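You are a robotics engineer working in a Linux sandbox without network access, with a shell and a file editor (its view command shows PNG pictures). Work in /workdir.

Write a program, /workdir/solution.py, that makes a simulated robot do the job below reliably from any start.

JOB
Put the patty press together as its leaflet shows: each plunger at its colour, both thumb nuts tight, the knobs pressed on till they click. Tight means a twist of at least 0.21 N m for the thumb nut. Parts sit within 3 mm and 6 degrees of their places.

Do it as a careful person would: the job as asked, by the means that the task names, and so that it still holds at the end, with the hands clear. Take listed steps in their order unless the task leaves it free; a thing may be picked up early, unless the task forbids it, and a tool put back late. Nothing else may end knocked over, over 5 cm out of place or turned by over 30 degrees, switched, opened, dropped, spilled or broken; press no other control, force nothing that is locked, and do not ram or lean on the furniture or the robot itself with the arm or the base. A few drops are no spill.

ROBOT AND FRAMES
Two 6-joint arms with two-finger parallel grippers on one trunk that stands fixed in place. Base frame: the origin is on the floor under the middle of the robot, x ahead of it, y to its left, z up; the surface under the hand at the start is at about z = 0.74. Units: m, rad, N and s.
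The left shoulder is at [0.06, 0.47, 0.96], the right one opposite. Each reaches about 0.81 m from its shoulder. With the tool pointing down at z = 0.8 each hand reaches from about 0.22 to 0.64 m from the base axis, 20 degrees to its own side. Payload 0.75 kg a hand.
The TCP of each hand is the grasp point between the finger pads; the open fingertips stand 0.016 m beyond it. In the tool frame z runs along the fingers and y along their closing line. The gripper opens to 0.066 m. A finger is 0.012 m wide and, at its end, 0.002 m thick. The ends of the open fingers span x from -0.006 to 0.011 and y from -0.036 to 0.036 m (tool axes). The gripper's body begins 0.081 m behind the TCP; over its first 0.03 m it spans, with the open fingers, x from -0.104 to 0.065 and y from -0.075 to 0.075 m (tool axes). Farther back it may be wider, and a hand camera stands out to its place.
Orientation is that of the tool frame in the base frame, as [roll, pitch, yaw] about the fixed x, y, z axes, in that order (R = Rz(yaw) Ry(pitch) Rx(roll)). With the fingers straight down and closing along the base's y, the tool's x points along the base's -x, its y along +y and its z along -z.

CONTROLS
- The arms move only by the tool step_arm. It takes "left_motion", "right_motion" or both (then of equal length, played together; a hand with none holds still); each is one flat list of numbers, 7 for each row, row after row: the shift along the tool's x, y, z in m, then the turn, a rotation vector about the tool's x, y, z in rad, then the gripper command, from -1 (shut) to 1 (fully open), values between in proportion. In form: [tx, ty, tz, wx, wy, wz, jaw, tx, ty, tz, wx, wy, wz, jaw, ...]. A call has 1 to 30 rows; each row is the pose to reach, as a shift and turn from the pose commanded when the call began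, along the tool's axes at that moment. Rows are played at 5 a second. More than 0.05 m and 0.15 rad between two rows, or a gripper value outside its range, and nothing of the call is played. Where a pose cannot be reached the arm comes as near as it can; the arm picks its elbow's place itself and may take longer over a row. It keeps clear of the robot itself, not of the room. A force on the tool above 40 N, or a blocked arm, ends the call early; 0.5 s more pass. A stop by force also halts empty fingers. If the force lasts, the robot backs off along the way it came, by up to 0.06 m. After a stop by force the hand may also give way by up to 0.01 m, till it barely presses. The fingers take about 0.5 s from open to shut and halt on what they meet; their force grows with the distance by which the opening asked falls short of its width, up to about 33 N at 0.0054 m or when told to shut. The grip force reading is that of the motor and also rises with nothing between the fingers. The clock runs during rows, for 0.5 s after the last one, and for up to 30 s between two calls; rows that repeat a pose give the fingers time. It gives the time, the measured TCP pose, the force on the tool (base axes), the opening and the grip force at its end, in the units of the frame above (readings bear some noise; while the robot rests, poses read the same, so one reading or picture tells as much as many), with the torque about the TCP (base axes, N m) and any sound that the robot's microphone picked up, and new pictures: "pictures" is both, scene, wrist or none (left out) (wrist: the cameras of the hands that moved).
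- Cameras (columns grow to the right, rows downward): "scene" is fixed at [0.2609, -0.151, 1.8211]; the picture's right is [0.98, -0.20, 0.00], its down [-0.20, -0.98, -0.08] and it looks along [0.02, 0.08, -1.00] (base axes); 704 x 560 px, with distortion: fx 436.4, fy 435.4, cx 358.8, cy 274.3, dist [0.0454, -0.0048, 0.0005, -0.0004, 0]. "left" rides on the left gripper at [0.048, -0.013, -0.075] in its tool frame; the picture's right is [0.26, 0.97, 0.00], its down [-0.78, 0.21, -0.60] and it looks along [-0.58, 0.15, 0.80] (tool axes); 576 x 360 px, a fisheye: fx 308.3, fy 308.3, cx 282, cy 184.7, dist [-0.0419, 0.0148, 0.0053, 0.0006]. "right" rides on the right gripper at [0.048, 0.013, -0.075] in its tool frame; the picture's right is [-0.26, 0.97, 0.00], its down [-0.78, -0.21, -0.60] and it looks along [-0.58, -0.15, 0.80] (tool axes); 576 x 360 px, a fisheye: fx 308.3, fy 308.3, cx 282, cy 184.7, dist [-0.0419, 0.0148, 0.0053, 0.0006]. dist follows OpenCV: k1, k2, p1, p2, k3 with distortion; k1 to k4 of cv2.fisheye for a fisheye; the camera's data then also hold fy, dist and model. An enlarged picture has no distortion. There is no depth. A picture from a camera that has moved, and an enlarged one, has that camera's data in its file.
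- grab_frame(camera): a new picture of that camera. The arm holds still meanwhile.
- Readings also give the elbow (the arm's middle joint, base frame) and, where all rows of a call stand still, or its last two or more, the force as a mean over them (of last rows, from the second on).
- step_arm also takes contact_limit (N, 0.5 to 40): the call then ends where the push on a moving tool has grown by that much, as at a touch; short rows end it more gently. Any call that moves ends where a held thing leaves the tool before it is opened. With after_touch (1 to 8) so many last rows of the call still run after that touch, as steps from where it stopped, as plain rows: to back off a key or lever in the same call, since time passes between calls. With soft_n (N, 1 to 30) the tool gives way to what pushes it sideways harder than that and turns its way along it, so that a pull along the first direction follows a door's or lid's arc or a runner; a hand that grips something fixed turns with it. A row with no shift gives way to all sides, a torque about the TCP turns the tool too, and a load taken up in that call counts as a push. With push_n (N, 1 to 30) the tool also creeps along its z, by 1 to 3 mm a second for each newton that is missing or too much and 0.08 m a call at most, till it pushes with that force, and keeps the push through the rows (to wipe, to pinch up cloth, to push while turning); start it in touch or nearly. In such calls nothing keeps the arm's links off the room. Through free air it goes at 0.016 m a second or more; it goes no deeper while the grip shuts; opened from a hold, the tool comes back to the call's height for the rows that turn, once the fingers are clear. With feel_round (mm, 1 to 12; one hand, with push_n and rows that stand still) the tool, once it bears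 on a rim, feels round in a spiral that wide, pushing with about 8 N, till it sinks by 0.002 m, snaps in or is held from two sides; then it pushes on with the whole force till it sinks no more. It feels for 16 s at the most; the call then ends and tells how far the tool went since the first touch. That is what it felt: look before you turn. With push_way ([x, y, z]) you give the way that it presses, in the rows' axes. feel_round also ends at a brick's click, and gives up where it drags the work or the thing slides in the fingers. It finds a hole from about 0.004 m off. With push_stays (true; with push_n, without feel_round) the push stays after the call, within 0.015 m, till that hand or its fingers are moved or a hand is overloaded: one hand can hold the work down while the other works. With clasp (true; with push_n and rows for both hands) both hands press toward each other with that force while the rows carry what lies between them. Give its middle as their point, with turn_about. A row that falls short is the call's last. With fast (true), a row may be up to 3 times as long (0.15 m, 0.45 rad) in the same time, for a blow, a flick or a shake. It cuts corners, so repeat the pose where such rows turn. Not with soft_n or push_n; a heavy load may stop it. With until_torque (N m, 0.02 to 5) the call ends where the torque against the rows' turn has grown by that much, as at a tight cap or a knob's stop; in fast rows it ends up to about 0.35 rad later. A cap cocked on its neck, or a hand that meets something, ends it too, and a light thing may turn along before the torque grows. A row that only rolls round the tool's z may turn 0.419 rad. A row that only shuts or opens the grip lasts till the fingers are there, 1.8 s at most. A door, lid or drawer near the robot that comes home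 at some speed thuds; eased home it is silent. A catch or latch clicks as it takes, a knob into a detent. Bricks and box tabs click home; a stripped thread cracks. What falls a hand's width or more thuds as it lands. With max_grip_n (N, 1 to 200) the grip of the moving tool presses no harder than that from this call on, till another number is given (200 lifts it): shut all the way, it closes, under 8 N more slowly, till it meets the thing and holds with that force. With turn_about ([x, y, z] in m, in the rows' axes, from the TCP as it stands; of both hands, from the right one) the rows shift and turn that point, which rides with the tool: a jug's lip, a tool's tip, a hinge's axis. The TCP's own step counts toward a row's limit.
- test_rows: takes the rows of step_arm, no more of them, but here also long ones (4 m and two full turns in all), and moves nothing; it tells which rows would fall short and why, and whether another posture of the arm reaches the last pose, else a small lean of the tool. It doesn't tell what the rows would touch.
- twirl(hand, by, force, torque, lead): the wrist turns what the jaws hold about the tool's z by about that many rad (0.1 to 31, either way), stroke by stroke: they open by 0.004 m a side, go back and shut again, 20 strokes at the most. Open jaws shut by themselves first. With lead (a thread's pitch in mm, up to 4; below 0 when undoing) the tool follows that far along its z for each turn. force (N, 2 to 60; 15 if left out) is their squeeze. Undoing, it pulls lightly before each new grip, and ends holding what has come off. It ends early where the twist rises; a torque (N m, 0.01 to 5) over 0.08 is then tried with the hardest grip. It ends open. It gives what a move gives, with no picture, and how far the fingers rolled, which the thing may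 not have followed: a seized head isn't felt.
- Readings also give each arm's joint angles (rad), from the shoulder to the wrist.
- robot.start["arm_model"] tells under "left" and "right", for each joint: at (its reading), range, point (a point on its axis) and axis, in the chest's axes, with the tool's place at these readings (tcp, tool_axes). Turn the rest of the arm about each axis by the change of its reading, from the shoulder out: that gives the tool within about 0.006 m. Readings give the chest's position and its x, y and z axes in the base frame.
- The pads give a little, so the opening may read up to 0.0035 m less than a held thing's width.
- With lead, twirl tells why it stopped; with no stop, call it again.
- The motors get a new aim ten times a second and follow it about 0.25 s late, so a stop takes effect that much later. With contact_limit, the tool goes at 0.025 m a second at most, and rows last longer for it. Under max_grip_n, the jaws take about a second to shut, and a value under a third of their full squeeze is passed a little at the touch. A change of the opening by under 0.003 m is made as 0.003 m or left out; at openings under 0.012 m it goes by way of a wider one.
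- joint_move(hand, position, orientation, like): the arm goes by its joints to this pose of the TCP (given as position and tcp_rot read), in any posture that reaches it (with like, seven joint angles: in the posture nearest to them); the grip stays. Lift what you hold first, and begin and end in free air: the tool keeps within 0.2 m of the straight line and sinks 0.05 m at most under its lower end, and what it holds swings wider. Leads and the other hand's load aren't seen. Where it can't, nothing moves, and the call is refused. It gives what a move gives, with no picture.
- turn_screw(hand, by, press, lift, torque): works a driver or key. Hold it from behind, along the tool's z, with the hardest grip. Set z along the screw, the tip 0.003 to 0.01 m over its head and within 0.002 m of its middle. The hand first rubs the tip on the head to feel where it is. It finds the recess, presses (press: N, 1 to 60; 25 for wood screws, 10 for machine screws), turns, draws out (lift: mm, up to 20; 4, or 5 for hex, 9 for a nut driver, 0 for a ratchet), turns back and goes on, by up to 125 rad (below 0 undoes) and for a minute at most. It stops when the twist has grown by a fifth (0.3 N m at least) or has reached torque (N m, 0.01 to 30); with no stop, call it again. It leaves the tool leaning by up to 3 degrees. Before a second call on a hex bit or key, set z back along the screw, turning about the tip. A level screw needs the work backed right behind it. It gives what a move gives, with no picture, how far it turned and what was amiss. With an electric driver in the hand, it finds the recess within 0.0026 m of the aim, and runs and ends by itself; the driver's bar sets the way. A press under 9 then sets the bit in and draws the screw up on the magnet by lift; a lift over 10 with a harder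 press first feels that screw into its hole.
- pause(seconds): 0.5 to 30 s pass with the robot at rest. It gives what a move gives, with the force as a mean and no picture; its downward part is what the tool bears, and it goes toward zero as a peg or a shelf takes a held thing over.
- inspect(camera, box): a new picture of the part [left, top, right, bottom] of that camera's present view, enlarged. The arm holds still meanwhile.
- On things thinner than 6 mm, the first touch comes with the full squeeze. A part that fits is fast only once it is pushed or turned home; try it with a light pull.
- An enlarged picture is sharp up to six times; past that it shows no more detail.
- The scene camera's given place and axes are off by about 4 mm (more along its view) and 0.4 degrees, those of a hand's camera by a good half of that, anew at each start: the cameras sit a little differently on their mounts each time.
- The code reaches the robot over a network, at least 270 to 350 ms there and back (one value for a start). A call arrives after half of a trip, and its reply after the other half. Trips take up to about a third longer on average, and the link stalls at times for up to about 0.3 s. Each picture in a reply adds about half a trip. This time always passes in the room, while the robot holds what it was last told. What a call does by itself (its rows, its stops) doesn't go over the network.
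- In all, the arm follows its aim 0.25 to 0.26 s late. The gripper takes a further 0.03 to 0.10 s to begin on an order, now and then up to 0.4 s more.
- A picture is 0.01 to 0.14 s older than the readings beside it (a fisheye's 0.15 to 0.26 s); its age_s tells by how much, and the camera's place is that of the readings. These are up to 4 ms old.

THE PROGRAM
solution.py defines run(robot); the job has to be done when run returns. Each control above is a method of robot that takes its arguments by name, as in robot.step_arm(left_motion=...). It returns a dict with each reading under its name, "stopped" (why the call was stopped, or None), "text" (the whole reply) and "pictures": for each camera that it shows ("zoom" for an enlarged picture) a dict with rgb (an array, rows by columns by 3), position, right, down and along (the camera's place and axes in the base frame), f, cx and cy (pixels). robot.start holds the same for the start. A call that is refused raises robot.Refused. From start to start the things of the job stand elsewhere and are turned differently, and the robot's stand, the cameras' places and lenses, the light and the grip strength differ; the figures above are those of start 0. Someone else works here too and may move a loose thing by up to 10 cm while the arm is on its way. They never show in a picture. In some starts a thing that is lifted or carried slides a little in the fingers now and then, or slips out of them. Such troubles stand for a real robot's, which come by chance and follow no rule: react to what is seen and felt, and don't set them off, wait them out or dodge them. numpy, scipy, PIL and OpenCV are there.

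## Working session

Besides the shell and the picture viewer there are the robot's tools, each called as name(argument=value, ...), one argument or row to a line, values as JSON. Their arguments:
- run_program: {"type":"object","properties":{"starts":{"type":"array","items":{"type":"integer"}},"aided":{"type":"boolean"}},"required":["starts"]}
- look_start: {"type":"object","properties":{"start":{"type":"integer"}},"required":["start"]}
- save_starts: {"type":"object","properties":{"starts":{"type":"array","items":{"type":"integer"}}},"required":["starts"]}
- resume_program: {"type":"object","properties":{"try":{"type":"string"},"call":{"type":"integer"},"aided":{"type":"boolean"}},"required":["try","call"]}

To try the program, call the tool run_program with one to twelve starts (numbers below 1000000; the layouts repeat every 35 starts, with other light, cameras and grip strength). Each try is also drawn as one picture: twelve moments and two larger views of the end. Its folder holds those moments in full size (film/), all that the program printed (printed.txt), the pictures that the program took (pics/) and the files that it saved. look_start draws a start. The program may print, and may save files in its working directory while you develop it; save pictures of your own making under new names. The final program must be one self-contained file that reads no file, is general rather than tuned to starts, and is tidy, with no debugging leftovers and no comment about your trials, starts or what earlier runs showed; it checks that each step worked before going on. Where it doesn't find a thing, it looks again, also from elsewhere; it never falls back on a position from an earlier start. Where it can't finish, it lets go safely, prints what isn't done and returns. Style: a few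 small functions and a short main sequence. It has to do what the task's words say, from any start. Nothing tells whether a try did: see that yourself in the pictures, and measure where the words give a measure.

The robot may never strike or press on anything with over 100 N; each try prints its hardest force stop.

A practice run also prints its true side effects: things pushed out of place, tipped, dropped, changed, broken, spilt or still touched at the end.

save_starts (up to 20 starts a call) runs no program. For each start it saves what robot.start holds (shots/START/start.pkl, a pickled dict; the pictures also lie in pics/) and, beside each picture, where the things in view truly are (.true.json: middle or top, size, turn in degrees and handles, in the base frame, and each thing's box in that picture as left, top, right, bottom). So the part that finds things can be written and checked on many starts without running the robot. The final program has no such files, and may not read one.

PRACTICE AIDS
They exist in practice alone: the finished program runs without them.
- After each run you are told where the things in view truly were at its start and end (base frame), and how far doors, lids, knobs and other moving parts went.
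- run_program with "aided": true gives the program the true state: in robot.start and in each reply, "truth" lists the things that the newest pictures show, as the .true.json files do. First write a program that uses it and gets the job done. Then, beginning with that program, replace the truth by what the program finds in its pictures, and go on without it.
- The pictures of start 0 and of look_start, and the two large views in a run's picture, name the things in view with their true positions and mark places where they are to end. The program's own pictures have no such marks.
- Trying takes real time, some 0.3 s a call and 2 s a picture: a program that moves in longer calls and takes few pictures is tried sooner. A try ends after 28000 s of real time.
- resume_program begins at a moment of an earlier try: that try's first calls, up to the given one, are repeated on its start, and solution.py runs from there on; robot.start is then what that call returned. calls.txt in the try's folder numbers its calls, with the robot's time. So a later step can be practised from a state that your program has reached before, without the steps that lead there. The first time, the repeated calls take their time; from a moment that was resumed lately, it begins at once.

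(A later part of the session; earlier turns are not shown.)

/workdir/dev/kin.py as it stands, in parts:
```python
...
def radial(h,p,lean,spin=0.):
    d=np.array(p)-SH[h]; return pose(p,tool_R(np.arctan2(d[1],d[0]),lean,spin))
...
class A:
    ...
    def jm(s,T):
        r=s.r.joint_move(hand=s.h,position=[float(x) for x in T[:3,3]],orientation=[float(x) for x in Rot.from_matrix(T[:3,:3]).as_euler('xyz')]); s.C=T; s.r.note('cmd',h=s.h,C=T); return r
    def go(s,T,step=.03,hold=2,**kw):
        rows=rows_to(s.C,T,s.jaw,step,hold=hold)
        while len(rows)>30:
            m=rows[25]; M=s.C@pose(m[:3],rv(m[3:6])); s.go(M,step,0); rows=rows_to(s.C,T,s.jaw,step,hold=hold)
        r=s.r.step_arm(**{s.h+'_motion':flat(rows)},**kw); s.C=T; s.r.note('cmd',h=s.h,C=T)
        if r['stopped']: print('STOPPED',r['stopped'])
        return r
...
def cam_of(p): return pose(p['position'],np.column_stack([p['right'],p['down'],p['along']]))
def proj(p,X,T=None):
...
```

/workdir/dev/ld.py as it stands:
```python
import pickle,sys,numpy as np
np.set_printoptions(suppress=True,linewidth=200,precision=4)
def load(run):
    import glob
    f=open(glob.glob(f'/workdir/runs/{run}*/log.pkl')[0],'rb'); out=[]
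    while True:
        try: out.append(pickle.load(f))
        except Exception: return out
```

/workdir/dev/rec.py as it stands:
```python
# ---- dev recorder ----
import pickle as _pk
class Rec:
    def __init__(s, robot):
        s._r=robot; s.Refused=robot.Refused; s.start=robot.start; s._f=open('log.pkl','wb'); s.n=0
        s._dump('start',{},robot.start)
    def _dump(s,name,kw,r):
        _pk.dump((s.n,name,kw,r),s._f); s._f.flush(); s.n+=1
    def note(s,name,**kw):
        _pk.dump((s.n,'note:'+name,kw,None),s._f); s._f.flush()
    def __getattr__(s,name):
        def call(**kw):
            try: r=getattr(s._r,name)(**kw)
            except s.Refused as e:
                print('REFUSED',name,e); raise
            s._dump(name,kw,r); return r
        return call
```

run_program(
  starts=[0],
)

```text
start 0: the program crashed; ended at 206 s after 179 calls; force stops 0; side effects: none; picture: runs/005_start0/film.png
truly, at the start (base frame, m): ejector disc middle [0.317, 0.313, 0.747], turned 155.0 degrees; mould ring middle [0.311, 0.184, 0.761], turned -77.0 degrees; red plunger middle [0.441, -0.222, 0.792], turned -107.0 degrees; ejector disc middle [0.407, 0.289, 0.747], turned 10.0 degrees; mould ring middle [0.561, 0.201, 0.761], turned 62.0 degrees; yellow plunger middle [0.316, -0.254, 0.792], turned -123.0 degrees; ejector disc middle [0.681, 0.157, 0.747], turned 39.0 degrees; mould ring middle [0.412, 0.183, 0.761], turned 85.0 degrees; green plunger middle [0.655, -0.134, 0.792], turned -105.0 degrees; bridge bar middle [0.358, -0.029, 0.746], turned -94.0 degrees; spacer tube middle [0.625, 0.029, 0.767], turned -174.0 degrees; spacer tube middle [0.566, -0.005, 0.767], turned 176.0 degrees; red plunger knob middle [0.303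, -0.328, 0.753], turned -73.0 degrees; yellow plunger knob middle [0.429, -0.333, 0.753], turned -121.0 degrees; green plunger knob middle [0.507, -0.304, 0.753], turned -120.0 degrees; thumb nut middle [0.291, 0.08, 0.747], turned -25.0 degrees
truly, at the end (base frame, m): ejector disc middle [0.317, 0.313, 0.747], turned 155.0 degrees; mould ring middle [0.311, 0.184, 0.761], turned -77.0 degrees; red plunger middle [0.441, -0.222, 0.792], turned -107.0 degrees; ejector disc middle [0.407, 0.289, 0.747], turned 10.0 degrees; mould ring middle [0.561, 0.201, 0.761], turned 62.0 degrees; yellow plunger middle [0.316, -0.254, 0.792], turned -123.0 degrees; ejector disc middle [0.681, 0.157, 0.747], turned 39.0 degrees; mould ring middle [0.412, 0.183, 0.761], turned 85.0 degrees; green plunger middle [0.655, -0.134, 0.792], turned -105.0 degrees; bridge bar middle [0.358, -0.029, 0.746], turned -94.0 degrees; spacer tube middle [0.625, 0.029, 0.767], turned -174.0 degrees; spacer tube middle [0.566, -0.005, 0.767], turned 176.0 degrees; red plunger knob middle [0.303, -0.328, 0.753], turned -73.0 degrees; yellow plunger knob middle [0.429, -0.333, 0.753], turned -121.0 degrees; green plunger knob middle [0.507, -0.304, 0.753], turned -120.0 degrees; thumb nut middle [0.291, 0.08, 0.747], turned -25.0 degrees
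0. -1. 42.] [4.0, 5.0, 1.0] [-0.1, 0.06, -0.09]
5 30 [ 0.  20.9  7.1  0.3  2.8 37. ] [ 1. 24.  4. -0.  2. 37.] [0.7, 0.1, -0.6] [0.12, -0.01, -0.08]
5 20 [ 0.3 20.6  7.8  4.6  4.5 17.5] [-1. 24.  4.  3.  6. 16.] [-3.2, -4.1, -0.1] [0.0, -0.03, -0.03]
5 10 [ 0.4 20.3 11.   0.4 -4.3 12.6] [-1. 24.  8. -0. -3. 10.] [4.6, 4.7, 1.1] [-0.03, 0.14, -0.06]
5 0 [ 0.4 19.7 10.8 -0.1  6.4  5.2] [-1. 24.  6. -0.  7.  5.] [-6.6, -5.8, -1.2] [0.1, 0.0, -0.08]
5 -10 [ 0.4 20.8  8.1 -1.4  9.1 -6.6] [-1. 24.  6. -2.  9. -9.] [-6.6, -6.9, -2.1] [0.06, 0.02, -0.05]
5 -20 [ 0.3 19.7 10.1 -1.   6.2 -7.8] [-1. 24.  4. -2.  9. -9.] [-5.3, -6.3, -1.1] [0.06, 0.08, -0.07]
5 -30 [  0.9  21.5   6.6  -3.8   7.7 -20.4] [ -1.  24.   4.  -2.   7. -23.] [-2.2, -2.0, -0.2] [-0.01, 0.11, -0.08]
5 -40 [  0.2  21.    5.8   1.8   9.  -38.5] [ -1.  24.   3.  -0.  11. -38.] [-6.8, -7.9, -1.9] [0.02, -0.1, -0.03]
5 -30 [  0.9  20.7   5.3  -0.4  -1.2 -30.2] [ -1.  24.   3.   2.   0. -33.] [3.8, 4.9, 1.0] [-0.08, 0.03, 0.07]
5 -20 [  0.6  21.7   3.8   2.6   1.5 -27.9] [ -1.  24.   3.   3.   0. -30.] [0.6, 0.7, -0.2] [0.03, -0.14, 0.06]
5 -10 [ -0.1  19.6   8.1   3.4   1.3 -15.6] [ -1.  24.   3.   3.   4. -16.] [-1.9, -2.8, -0.1] [0.07, -0.14, 0.08]
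5 0 [ 0.7 20.4  6.6 -3.5  2.   0.3] [-1. 24.  3. -2.  4. -2.] [0.5, 1.5, 1.1] [-0.09, 0.11, 0.05]
5 10 [ 0.2 21.2  3.7 -0.1 11.1  2.3] [-1. 24.  1. -0. 11.  2.] [-6.0, -6.5, -1.7] [0.05, -0.12, 0.06]
REFUSED step_arm row 1 steps farther than a row can; nothing moved
Traceback (most recent call last):
  File "solution.py", line 122, in run
    r=qgo(R,[q0+amp*(-1)**i*(1.3-1.3*i/n) for i in range(n+1) for _ in range(1+k//4)],pictures='none'); print('dither',n,np.round((ik('right',read_pose(r,'right'))-q0)*1e3,1),*err(r,'right',T))
  File "solution.py", line 71, in qgo
    r=a.r.step_arm(**{a.h+'_motion':flat(qrows(a,qs))},**kw); a.C=fk(a.h,qs[-1]); a.r.note('cmd',h=a.h,C=a.C); return r
  File "solution.py", line 13, in call
    try: r=getattr(s._r,name)(**kw)
           ~~~~~~~~~~~~~~~~~~^^^^^^
Refused: row 1 steps farther than a row can; nothing moved
```

```bash
cd /workdir; head -70 runs/005_start0/printed.txt | cut -c1-110; ls runs/005_start0/pics | grep png | tr '\n' ' '; cat > dev/mont.py <<'EOF'
import sys,glob
from PIL import Image
def mont(fs,cols,out='/workdir/pics/a.png',scale=1.0):
    ims=[Image.open(f).convert('RGB') if isinstance(f,str) else Image.fromarray(f) for f in fs]
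    ims=[i.resize((int(i.width*scale),int(i.height*scale)),Image.LANCZOS) if scale!=1 else i for i in ims]
    w=max(i.width for i in ims); h=max(i.height for i in ims)
    o=Image.new('RGB',(cols*w,((len(ims)+cols-1)//cols)*h))
    for k,i in enumerate(ims): o.paste(i,((k%cols)*w,(k//cols)*h))
    o.save(out)
if __name__=='__main__':
    mont(sys.argv[3:],int(sys.argv[1]),scale=float(sys.argv[2]))
EOF
python3 dev/mont.py 3 1 runs/005_start0/pics/*zoom.png
```

```text
0.5 0.0499 0.0
0 0.033 0.1
-0.5 0.0169 0.0
-1 0.0 25.7
0 10 [ 3.4 38.6  1.4  2.9  8.  -4.5] [ 3. 41. -1.  2.  9. -3.] [7.1, 8.4, -1.1] [0.12, -0.03, 0.06]
0 20 [13.8 34.8 10.7  0.1 -2.5  0.8] [13. 36.  8. -0. -1. -2.] [7.7, 8.5, -0.7] [0.02, 0.02, 0.06]
0 30 [19.9 34.   8.7  5.8  4.4 -1.4] [20. 36.  6.  5.  6. -2.] [-1.3, -2.5, -3.7] [0.03, -0.06, -0.1]
0 40 [35.1 33.   3.7  2.   9.4 -1.6] [34. 36.  1.  2. 11. -2.] [0.1, -0.2, -2.0] [0.09, -0.03, 0.06]
0 50 [45.8 31.6 12.2  0.  -2.8  1.8] [46. 36.  6. -2.  0.  2.] [4.2, 5.0, -1.4] [0.08, -0.09, -0.02]
0 60 [53.5 33.1 10.2  3.4 -2.2  0.2] [53. 36.  8.  3. -1.  0.] [4.2, 6.0, -1.6] [0.02, 0.0, -0.01]
0 50 [53.6 32.3 10.3  1.9  3.5 -1.1] [53. 34.  8.  2.  4.  0.] [0.2, 2.0, -2.3] [0.05, -0.08, -0.07]
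0 40 [45.9 31.  20.6  1.4 -8.6  0.3] [45. 34. 17.  2. -7. -2.] [3.7, 5.1, -2.0] [0.05, -0.05, -0.01]
0 30 [35.9 29.7 16.6  1.7  1.8 -0.7] [36. 34. 11.  2.  4. -2.] [-1.1, -3.6, -2.4] [0.11, -0.01, 0.09]
0 20 [25.8 31.3 12.4  1.8  0.3 -0.8] [25. 32. 11.  2.  0. -2.] [1.6, 1.8, -1.0] [-0.05, 0.11, 0.04]
0 10 [19.1 31.7 11.8 -3.3 -0.6 -0.4] [19. 32. 11. -3. -1.  0.] [0.5, 1.1, -2.2] [0.09, -0.02, 0.03]
0 0 [ 6.8 31.1 11.7 -3.9  5.2  1.4] [ 6. 32. 10. -3.  6.  0.] [-1.1, -0.6, -1.9] [0.03, -0.11, 0.01]
0 -10 [-3.1 30.4 13.6 -2.1 -3.9  1.8] [-2. 32. 11. -2. -5.  0.] [8.5, 10.2, 1.3] [-0.06, 0.14, 0.02]
0 -20 [-13.8  29.2  16.3  -0.5  -0.5   0.5] [-15.  32.  13.  -0.   0.   0.] [0.4, 0.4, -2.0] [0.02, -0.11, 0.0
0 -30 [-22.   29.3   8.7  -2.1   7.    1.9] [-22.  32.   6.  -2.   9.   2.] [-3.9, -3.7, -3.0] [0.06, -0.06, 0
0 -40 [-32.4  30.1   4.7  -3.5  10.2   0.1] [-32.  31.   4.  -5.   9.   2.] [-2.5, -2.2, -2.0] [0.01, 0.07, 0.
0 -30 [-32.1  29.7  -1.2  -2.7  14.6   3.9] [-32.  31.  -3.  -3.  14.   3.] [-5.8, -5.5, -2.5] [0.04, -0.06, 0
0 -20 [-25.6  28.3   7.8  -1.3  -2.1   2.9] [-27.  31.   3.  -2.   0.   2.] [6.6, 7.0, 0.7] [-0.02, 0.15, -0.0
0 -10 [-16.4  28.1   7.8  -2.3   3.1   2.5] [-16.  31.   4.  -3.   6.   2.] [-0.1, -0.6, -0.3] [0.02, -0.12, 0
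0 0 [-5.6 29.3  4.8 -1.6  5.9  3.9] [-6. 31.  4. -0.  6.  2.] [-0.2, -1.1, -1.0] [-0.04, -0.06, -0.04]
0 10 [ 2.4 28.9  3.3  2.4  6.8  3.3] [ 1. 31.  1.  3.  9.  2.] [-4.2, -5.4, -1.9] [0.06, -0.06, -0.05]
1 10 [ 2.5 29.2  2.4  2.4  4.4  3.4] [ 1. 31. -1.  3.  6.  2.] [-1.0, -0.3, 0.5] [-0.1, 0.09, 0.02]
1 20 [ 1.9 37.6  3.5  1.1  8.9  1.4] [ 1. 41. -1. -0. 11.  2.] [-8.4, -7.9, -1.3] [0.05, -0.05, 0.0]
1 30 [ 1.9 41.9  1.2  0.8  2.   2.5] [ 1. 45. -3.  2.  4.  2.] [0.9, 0.0, 2.1] [-0.08, 0.07, -0.02]
1 40 [ 1.5 52.8  1.5  0.2 -1.3  0.5] [ 1. 55. -1. -2. -1.  2.] [-1.1, -2.0, 1.6] [0.07, -0.03, 0.03]
1 50 [ 1.9 61.1  1.8  1.1  1.1  1.5] [ 1. 62.  1.  2.  0.  2.] [0.5, 0.5, 2.4] [-0.07, 0.06, 0.01]
1 60 [ 1.9 72.   2.6  3.3  3.5  0.6] [ 1. 73.  3.  3.  2.  0.] [-2.1, -1.0, 1.7] [-0.1, 0.03, -0.08]
1 50 [ 2.5 71.9  0.8 -1.4 12.3  3. ] [ 1. 73. -1. -0. 11.  0.] [-7.8, -7.9, -1.5] [0.08, -0.02, -0.02]
1 40 [ 1.5 71.5 -2.6 -0.8  7.1  0.9] [ 1. 73. -4. -2.  7.  0.] [3.5, 3.0, 0.4] [-0.08, 0.12, -0.04]
1 30 [ 1.9 70.5  1.6 -0.4  5.9  3. ] [ 1. 73. -1. -0.  6.  0.] [6.9, 7.7, -0.7] [-0.1, 0.03, -0.01]
1 20 [ 1.8 66.3  1.9 -0.4  7.9  2.9] [ 1. 69. -1. -0.  9.  0.] [4.2, 5.1, -2.0] [0.05, -0.07, -0.03]
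1 10 [ 1.7 55.1  2.8  0.1  9.1  1.7] [ 1. 57.  1. -0. 11.  0.] [1.9, 2.5, -2.7] [0.11, -0.01, -0.04]
1 0 [ 2.  45.8  2.  -1.6  9.2  3.6] [ 1. 48. -1. -0. 11.  0.] [7.5, 7.6, -1.4] [-0.01, 0.09, -0.02]
1 -10 [ 1.  34.3 -0.7  0.9  7.5 -1.2] [ 1. 36. -3. -2.  7.  0.] [8.6, 8.7, 0.2] [-0.06, 0.09, 0.0]
1 -20 [ 1.8 24.9  0.5 -2.   5.6  1.6] [ 1. 27. -1. -2.  4.  0.] [7.6, 8.1, -0.2] [0.0, -0.06, 0.0]
1 -30 [ 1.1 10.8  2.6  3.5  3.6 -0.2] [ 1. 13. -1.  3.  4.  0.] [9.5, 10.8, 0.1] [-0.11, 0.04, -0.02]
1 -40 [ 1.8  6.8  1.1 -2.1  9.1  1.7] [ 1.  8. -1. -2.  7.  0.] [5.3, 4.4, -1.6] [-0.06, 0.17, 0.03]
1 -30 [ 1.1  5.7  9.1  0.9 -2.9 -1.2] [ 1.  8.  6. -0. -3.  0.] [2.6, 4.1, -1.1] [0.02, -0.08, -0.07]
1 -20 [ 1.9  4.4 11.2 -1.7 -6.6  3.5] [ 1.  8.  6. -0. -3.  0.] [5.4, 4.7, 0.8] [0.05, 0.07, -0.01]
1 -10 [ 1.9  5.9  8.  -1.3  8.1  2.4] [ 1.  8.  6. -0.  7.  0.] [-6.6, -7.8, -1.6] [-0.01, -0.02, -0.02]
1 0 [ 1.4 12.8  6.7  1.2  2.5  0.9] [ 1. 15.  6. -0.  0.  0.] [-4.6, -4.2, -0.4] [0.03, -0.1, -0.03]
1 10 [ 1.2 20.8  9.7  0.2  1.5  1.1] [ 1. 24.  6. -0.  4.  0.] [-6.0, -6.7, -0.6] [0.12, -0.02, 0.0]
2 10 [ 1.3 21.7  9.   0.2  3.3  1.2] [ 1. 24.  6. -0.  4.  0.] [3.2, 4.9, 2.3] [0.04, 0.08, 0.0]
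2 20 [ 1.6 20.7 31.  -0.2 -3.7  2.7] [ 1. 24. 27. -0. -3.  0.] [2.7, 2.4, 0.4] [0.04, -0.1, 0.02]
2 30 [ 1.1 21.8 31.4  0.3  3.9  1. ] [ 1. 24. 31. -0.  4.  0.] [0.7, 0.4, 0.7] [0.02, -0.07, 0.0]
2 40 [ 1.2 21.1 46.6  1.4 -1.7  0.6] [ 1. 24. 43.  2. -1.  0.] [3.7, 4.9, 1.5] [-0.1, 0.04, -0.03]
2 50 [ 1.  20.2 61.7  3.6 -4.9 -0.4] [ 1. 24. 57.  2. -1.  0.] [5.3, 7.0, 0.0] [-0.1, 0.04, -0.11]
2 60 [ 1.2 22.3 70.5 -2.4 -4.8  3.2] [ 1. 24. 69. -2. -5.  0.] [1.5, 0.6, 0.9] [0.0, -0.06, -0.02]
2 50 [ 0.9 21.4 71.  -1.7 -0.4  0.7] [ 1. 24. 69. -2. -1.  0.] [-2.9, -3.3, -1.6] [-0.02, 0.06, -0.03]
2 40 [ 0.7 20.5 60.4 -1.7 -4.   0.5] [ 1. 24. 57. -2. -1.  0.] [-4.5, -4.8, -1.9] [0.06, -0.08, 0.0]
2 30 [ 0.8 20.9 48.5 -1.4 -2.4 -0.5] [ 1. 24. 45. -2. -1.  0.] [-0.9, -1.1, -1.7] [-0.09, 0.02, -0.02]
2 20 [ 1.  21.1 36.9 -2.6 -1.   0.2] [ 1. 24. 34. -2. -1.  0.] [4.1, 4.9, 0.5] [-0.09, 0.06, -0.02]
2 10 [ 1.  20.6 26.1 -0.8  3.3  1.4] [ 1. 24. 24. -0.  4.  0.] [-4.4, -5.9, -1.6] [0.01, -0.06, -0.02]
2 0 [ 0.8 19.7 23.5 -0.9 -4.2  1.2] [ 1. 24. 18. -0. -1.  0.] [1.5, 1.0, -1.1] [-0.12, 0.05, -0.04]
2 -10 [ 1.5 19.6 12.  -1.2 -0.6  2. ] [ 1. 22.  8. -0.  0.  0.] [-2.5, -1.6, -1.1] [-0.11, 0.08, 0.02]
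2 -20 [ 0.7 20.4 -4.6 -0.7  4.1  1. ] [ 1. 22. -8. -0.  6.  0.] [-0.6, 0.6, -2.2] [-0.1, 0.06, 0.01]
2 -30 [ 1.1 21.2 -9.4 -0.9  1.2  1.5] [  1.  22. -10.  -0.   0.   0.] [1.9, 0.2, -1.4] [-0.11, 0.08, 0.02]
2 -40 [  0.8  18.5 -16.8   0.3   0.3   0.7] [  1.  22. -22.  -0.   2.   0.] [-3.1, -3.4, -2.0] [0.04, -0.07, 0
2 -30 [  0.8  17.8 -15.8   0.3   0.1   0.7] [  1.  22. -22.  -0.   4.   0.] [-0.6, -0.9, -0.3] [0.1, -0.01, -0
2 -20 [  1.2  19.  -16.9  -0.    7.8   1.2] [  1.  22. -20.  -0.   7.   0.] [0.9, 1.0, -0.3] [0.04, -0.06, -0.
2 -10 [ 0.7 18.9 -8.2  1.5  2.4  0.1] [  1.  22. -11.   2.   4.   0.] [4.2, 4.0, 1.3] [0.03, -0.07, -0.04]
2 0 [ 0.8 19.6  5.7  1.1  6.7  1.3] [ 1. 22.  3.  2.  7.  0.] [4.2, 4.2, 0.5] [-0.05, 0.1, -0.01]
2 10 [ 0.4 19.9 15.1 -3.8 -1.1  1. ] [ 1. 22. 11. -3.  0.  0.] [2.6, 4.1, 1.3] [0.11, 0.02, 0.0]
3 10 [ 0.5 20.3 13.8  6.3  1.9 -0.1] [ 1. 22. 11.  5.  0.  0.] [1.3, 1.2, 0.5] [-0.15, 0.05, -0.01]
3 20 [ 0.3 19.9 14.1 15.2  3.9 -1. ] [ 1. 22. 11. 14.  4.  0.] [-5.5, -5.8, -2.2] [-0.01, -0.09, 0.03]
3 30 [ 0.7 20.4 12.7 23.5  7.8  0. ] [ 1. 22. 11. 24.  7.  0.] [-5.3, -5.1, -2.0] [0.03, -0.09, -0.04]
000_left.png 000_right.png 000_scene.png 005_right.png 007_right.png 008_zoom.png 009_zoom.png 010_zoom.png 011_zoom.png 014_right.png 016_left.png 019_left.png 020_zoom.png 021_zoom.png 022_zoom.png 024_left.png 027_left.png 029_left.png 030_zoom.png 031_zoom.png 034_left.png 038_left.png 040_left.png 043_left.png 044_right.png 046_left.png 047_right.png 050_left.png 051_right.png 053_left.png 054_right.png 055_zoom.png 058_zoom.png 
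```

View /workdir/pics/a.png

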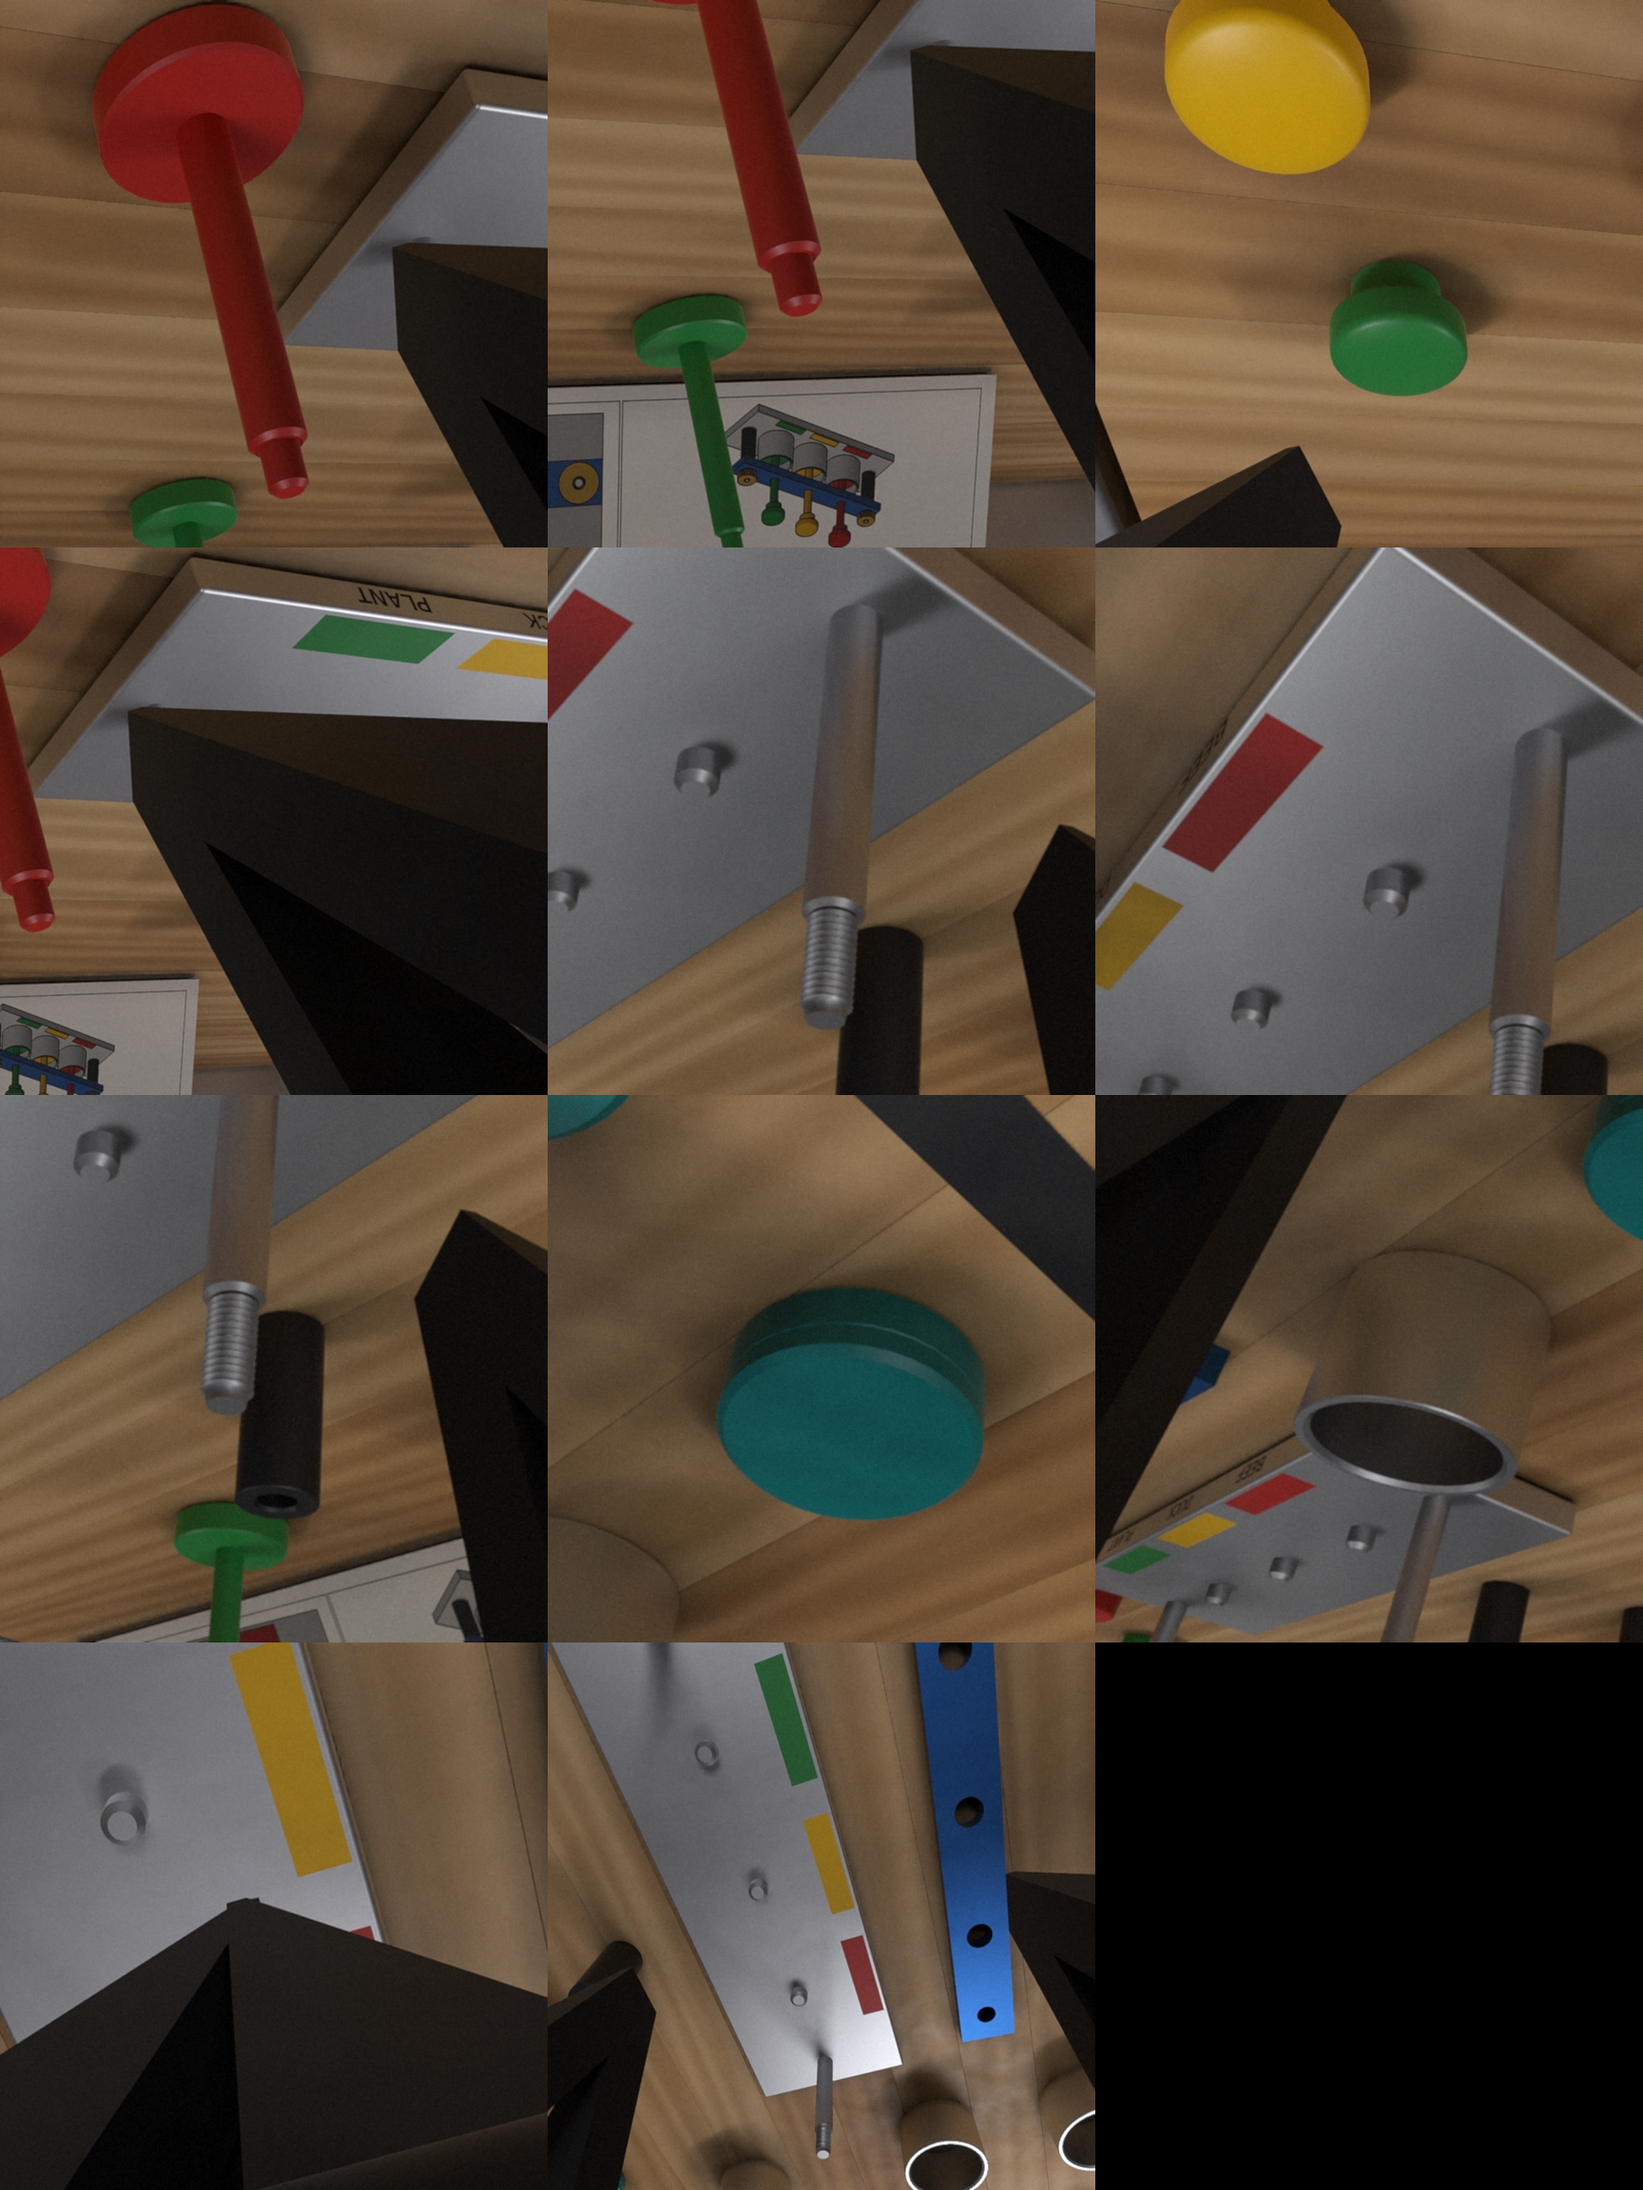

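```bash
cd /workdir; P=runs/005_start0/pics; python3 dev/mont.py 3 1 $P/038_left.png $P/040_left.png $P/053_left.png $P/044_right.png $P/047_right.png $P/054_right.png
```

```text
(no output)
```

View /workdir/pics/a.png

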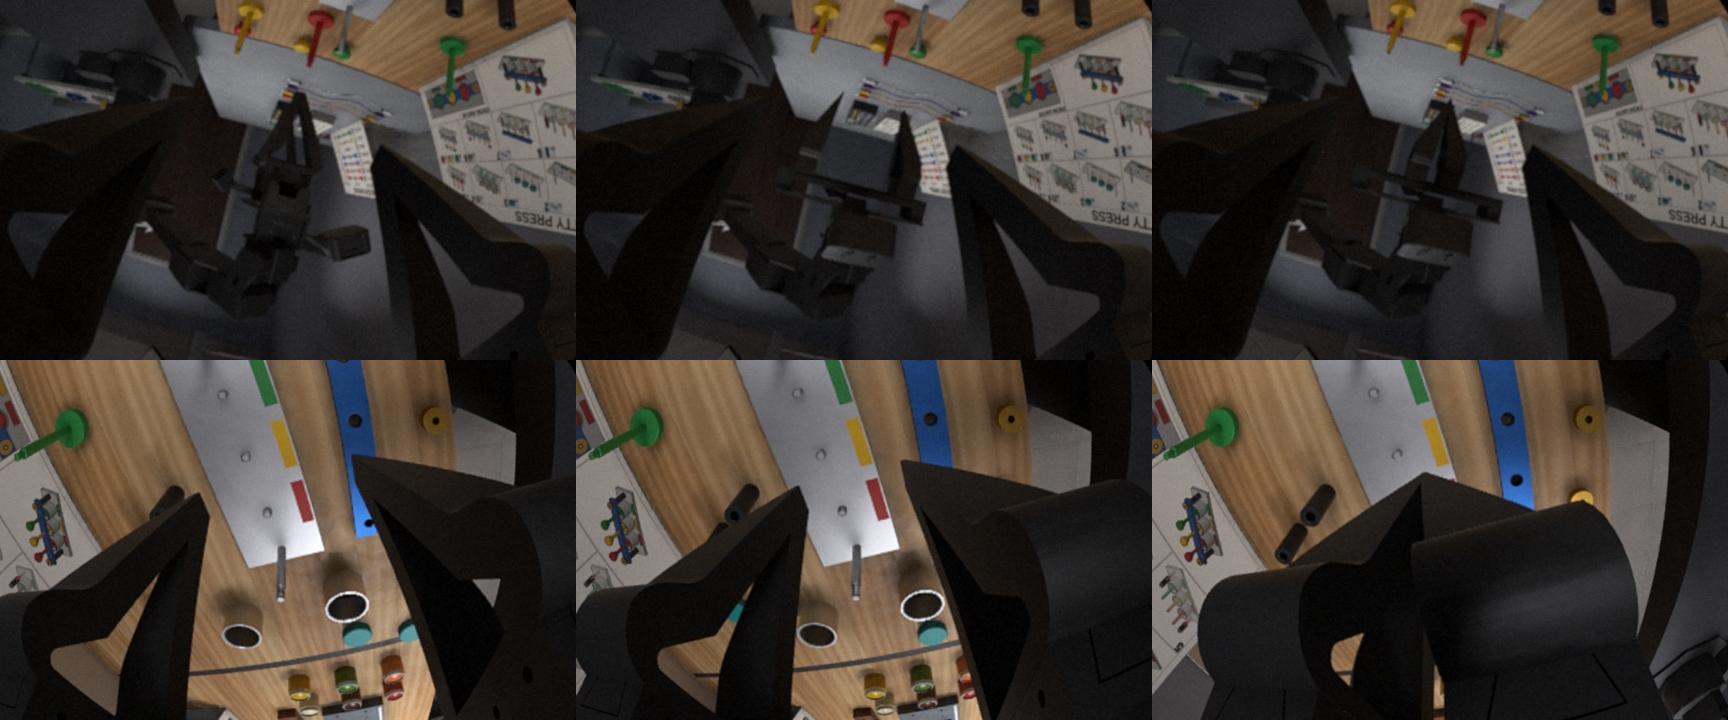

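```bash
cd /workdir/dev
python3 - <<'EOF'
from ld import *; from kin import *
L=load('004'); Z=[r['pictures']['zoom'] for n,name,kw,r in L if name=='inspect']
def bp(p,u,z):
    T=cam_of(p); d=T[:3,:3]@[(u[0]-p['cx'])/p['f'],(u[1]-p['cy'])/p['f'],1]; return T[:3,3]+d*(z-T[2,3])/d[2]
a,b=Z[2],Z[3]; z=.752
C=np.array([bp(a,(122,104),z),bp(a,(382,55),z),bp(b,(242,463),z),bp(b,(506,410),z)])
c=C.mean(0); u=(C[0]+C[1]-C[2]-C[3]); u/=np.linalg.norm(u); v=np.cross(u,[0,0,1])
print(c,np.degrees(np.arctan2(u[1],u[0])))
f=lambda X:np.round(np.array([(X-c)@v,(X-c)@u])*1e3,1)
print([f(x) for x in C])
print('red',[f(bp(a,p,z)) for p in [(151,221),(186,215),(214,352),(179,358)]])
print('yel',[f(bp(a,p,z)) for p in [(190,403),(225,398),(253,536),(218,541)]])
print('grn',[f(bp(b,p,z)) for p in [(192,200),(228,194),(257,333),(221,339)]])
print('peg',[f(bp(p,q,z+.009)) for p,q in [(a,(294,262)),(a,(333,445)),(b,(338,243))]])
for h in (.07,.08,.085,.09): print('post',h,[f(bp(p,q,z+h)) for p,q in [(a,(297,58)),(b,(414,379))]])
print('postfoot',[f(bp(p,q,z)) for p,q in [(a,(261,122)),(b,(365,391))]])
L=load('002'); p=[r['pictures']['zoom'] for n,name,kw,r in L if name=='inspect'][4] if 0 else None
s=Z[4]; 
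from PIL import Image
Image.fromarray(s['rgb']).save('../pics/a.png')
EOF
```

```text
[ 0.4696 -0.0254  0.752 ] 89.73425170134352
[array([-47.1, 134.6]), array([ 47.1, 134.3]), array([ -47. , -134.6]), array([  47. , -134.2])]
red [array([-45.4,  91.3]), array([-32.9,  91.1]), array([-33. ,  41.1]), array([-45.6,  41.4])]
yel [array([-45.,  25.]), array([-32.6,  24.4]), array([-32.8, -25.4]), array([-45.2, -24.8])]
grn [array([-45.5, -41.2]), array([-32.7, -41.5]), array([-32.7, -91.3]), array([-45.4, -90.9])]
peg [array([-0.6, 65.6]), array([-0.4, -0.3]), array([ -0.2, -66.3])]
post 0.07 [array([  2.5, 121.6]), array([   3. , -118.1])]
post 0.08 [array([  0.4, 119.1]), array([   0.9, -118.2])]
post 0.085 [array([ -0.7, 117.9]), array([  -0.2, -118.2])]
post 0.09 [array([ -1.7, 116.6]), array([  -1.2, -118.3])]
postfoot [array([ -0. , 118.8]), array([   0.2, -118.3])]Traceback (most recent call last):
  File "<stdin>", line 17, in <module>
  File "/workdir/dev/ld.py", line 5, in load
    f=open(glob.glob(f'/workdir/runs/{run}*/log.pkl')[0],'rb'); out=[]
           ~~~~~~~~~~~~~~~~~~~~~~~~~~~~~~~~~~~~~~~~~~^^^
IndexError: list index out of range
```

```bash
cd /workdir
cat > dev/e3.py <<'EOF'
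def run(robot):
    robot=Rec(robot)
    L,R=A(robot,'left'),A(robot,'right')
    L.jm(radial('left',[.28,.62,1.03],0)); R.jm(radial('right',[.28,-.62,1.03],0))
    r=robot.grab_frame(camera='scene'); p=r['pictures']['scene']
    bar=[t for t in r['truth'] if t['name']=='bridge bar'] if isinstance(r['truth'],list) else [t for t in r['truth']['scene'] if t['name']=='bridge bar']
    bx,by=bar[0]['centre'][:2]
    for x0,x1 in ((.23,.78),):
      for y0,y1 in ((-.46,-.12),(-.17,.17),(.12,.46)):
        u=proj(p,[[x,by+y,z] for x in (x0,x1) for y in (y0,y1) for z in (.74,.8)])
        lo=np.maximum(u.min(0),0); hi=np.minimum(u.max(0),[704,560])
        robot.inspect(camera='scene',box=[int(lo[0]),int(lo[1]),int(hi[0]),int(hi[1])])
    for h,a,s in (('right',R,-1),('left',L,1)):
        for pp,lean,spin in (([.36,by+.22*s,1.0],0,0),([bx+.03,by+.1*s,.95],0.3,-.8*s),([bx+.09,by+.07*s,.92],0.4,0),([bx+.09,by+.07*s,.92],0.4,1.5*s),([bx+.09,by+.07*s,.92],0.4,2.8*s),([.55,by+.25*s,.92],0.3,2.8*s),([.4,by+.22*s,.92],0.,2.8*s),([.4,by+.22*s,.92],0.,1.4*s)):
            T=radial(h,pp,lean,spin)
            r=a.go(T,pictures='wrist',hold=3)
        a.go(radial(h,[.3,.55*s,1.05],0),pictures='none')
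EOF
cat dev/rec.py dev/kin.py dev/e3.py > solution.py
```

```text
(no output)
```

run_program(
  starts=[1],
  aided=true,
)

```text
start 1: the program ran to its end; ended at 75 s after 24 calls; force stops 0; side effects: none; picture: runs/006_start1/film.png
truly, at the start (base frame, m): ejector disc middle [0.51, 0.19, 0.747], turned 45.0 degrees; mould ring middle [0.293, -0.1, 0.761], turned -3.0 degrees; red plunger middle [0.471, -0.226, 0.792], turned 58.0 degrees; ejector disc middle [0.698, 0.318, 0.747], turned -28.0 degrees; mould ring middle [0.406, 0.196, 0.761], turned -97.0 degrees; yellow plunger middle [0.38, -0.197, 0.792], turned -93.0 degrees; ejector disc middle [0.51, 0.311, 0.747], turned 173.0 degrees; mould ring middle [0.605, 0.171, 0.761], turned 163.0 degrees; green plunger middle [0.609, -0.202, 0.792], turned 98.0 degrees; bridge bar middle [0.378, 0.006, 0.746], turned -92.0 degrees; spacer tube middle [0.574, -0.086, 0.767], turned 65.0 degrees; spacer tube middle [0.623, 0.036, 0.767], turned -101.0 degrees; red plunger knob middle [0.375, -0.301, 0.753], turned 5.0 degrees; yellow plunger knob middle [0.486, -0.32, 0.753], turned -101.0 degrees; green plunger knob middle [0.663, -0.338, 0.753], turned 175.0 degrees; thumb nut middle [0.308, 0.122, 0.747], turned -72.0 degrees
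truly, at the end (base frame, m): ejector disc middle [0.51, 0.19, 0.747], turned 45.0 degrees; mould ring middle [0.293, -0.1, 0.761], turned -3.0 degrees; red plunger middle [0.471, -0.226, 0.792], turned 58.0 degrees; ejector disc middle [0.698, 0.318, 0.747], turned -28.0 degrees; mould ring middle [0.406, 0.196, 0.761], turned -97.0 degrees; yellow plunger middle [0.38, -0.197, 0.792], turned -93.0 degrees; ejector disc middle [0.51, 0.311, 0.747], turned 173.0 degrees; mould ring middle [0.605, 0.171, 0.761], turned 163.0 degrees; green plunger middle [0.609, -0.202, 0.792], turned 98.0 degrees; bridge bar middle [0.378, 0.006, 0.746], turned -92.0 degrees; spacer tube middle [0.574, -0.086, 0.767], turned 65.0 degrees; spacer tube middle [0.623, 0.036, 0.767], turned -101.0 degrees; red plunger knob middle [0.375, -0.301, 0.753], turned 5.0 degrees; yellow plunger knob middle [0.486, -0.32, 0.753], turned -101.0 degrees; green plunger knob middle [0.663, -0.338, 0.753], turned 175.0 degrees; thumb nut middle [0.308, 0.122, 0.747], turned -72.0 degrees
```

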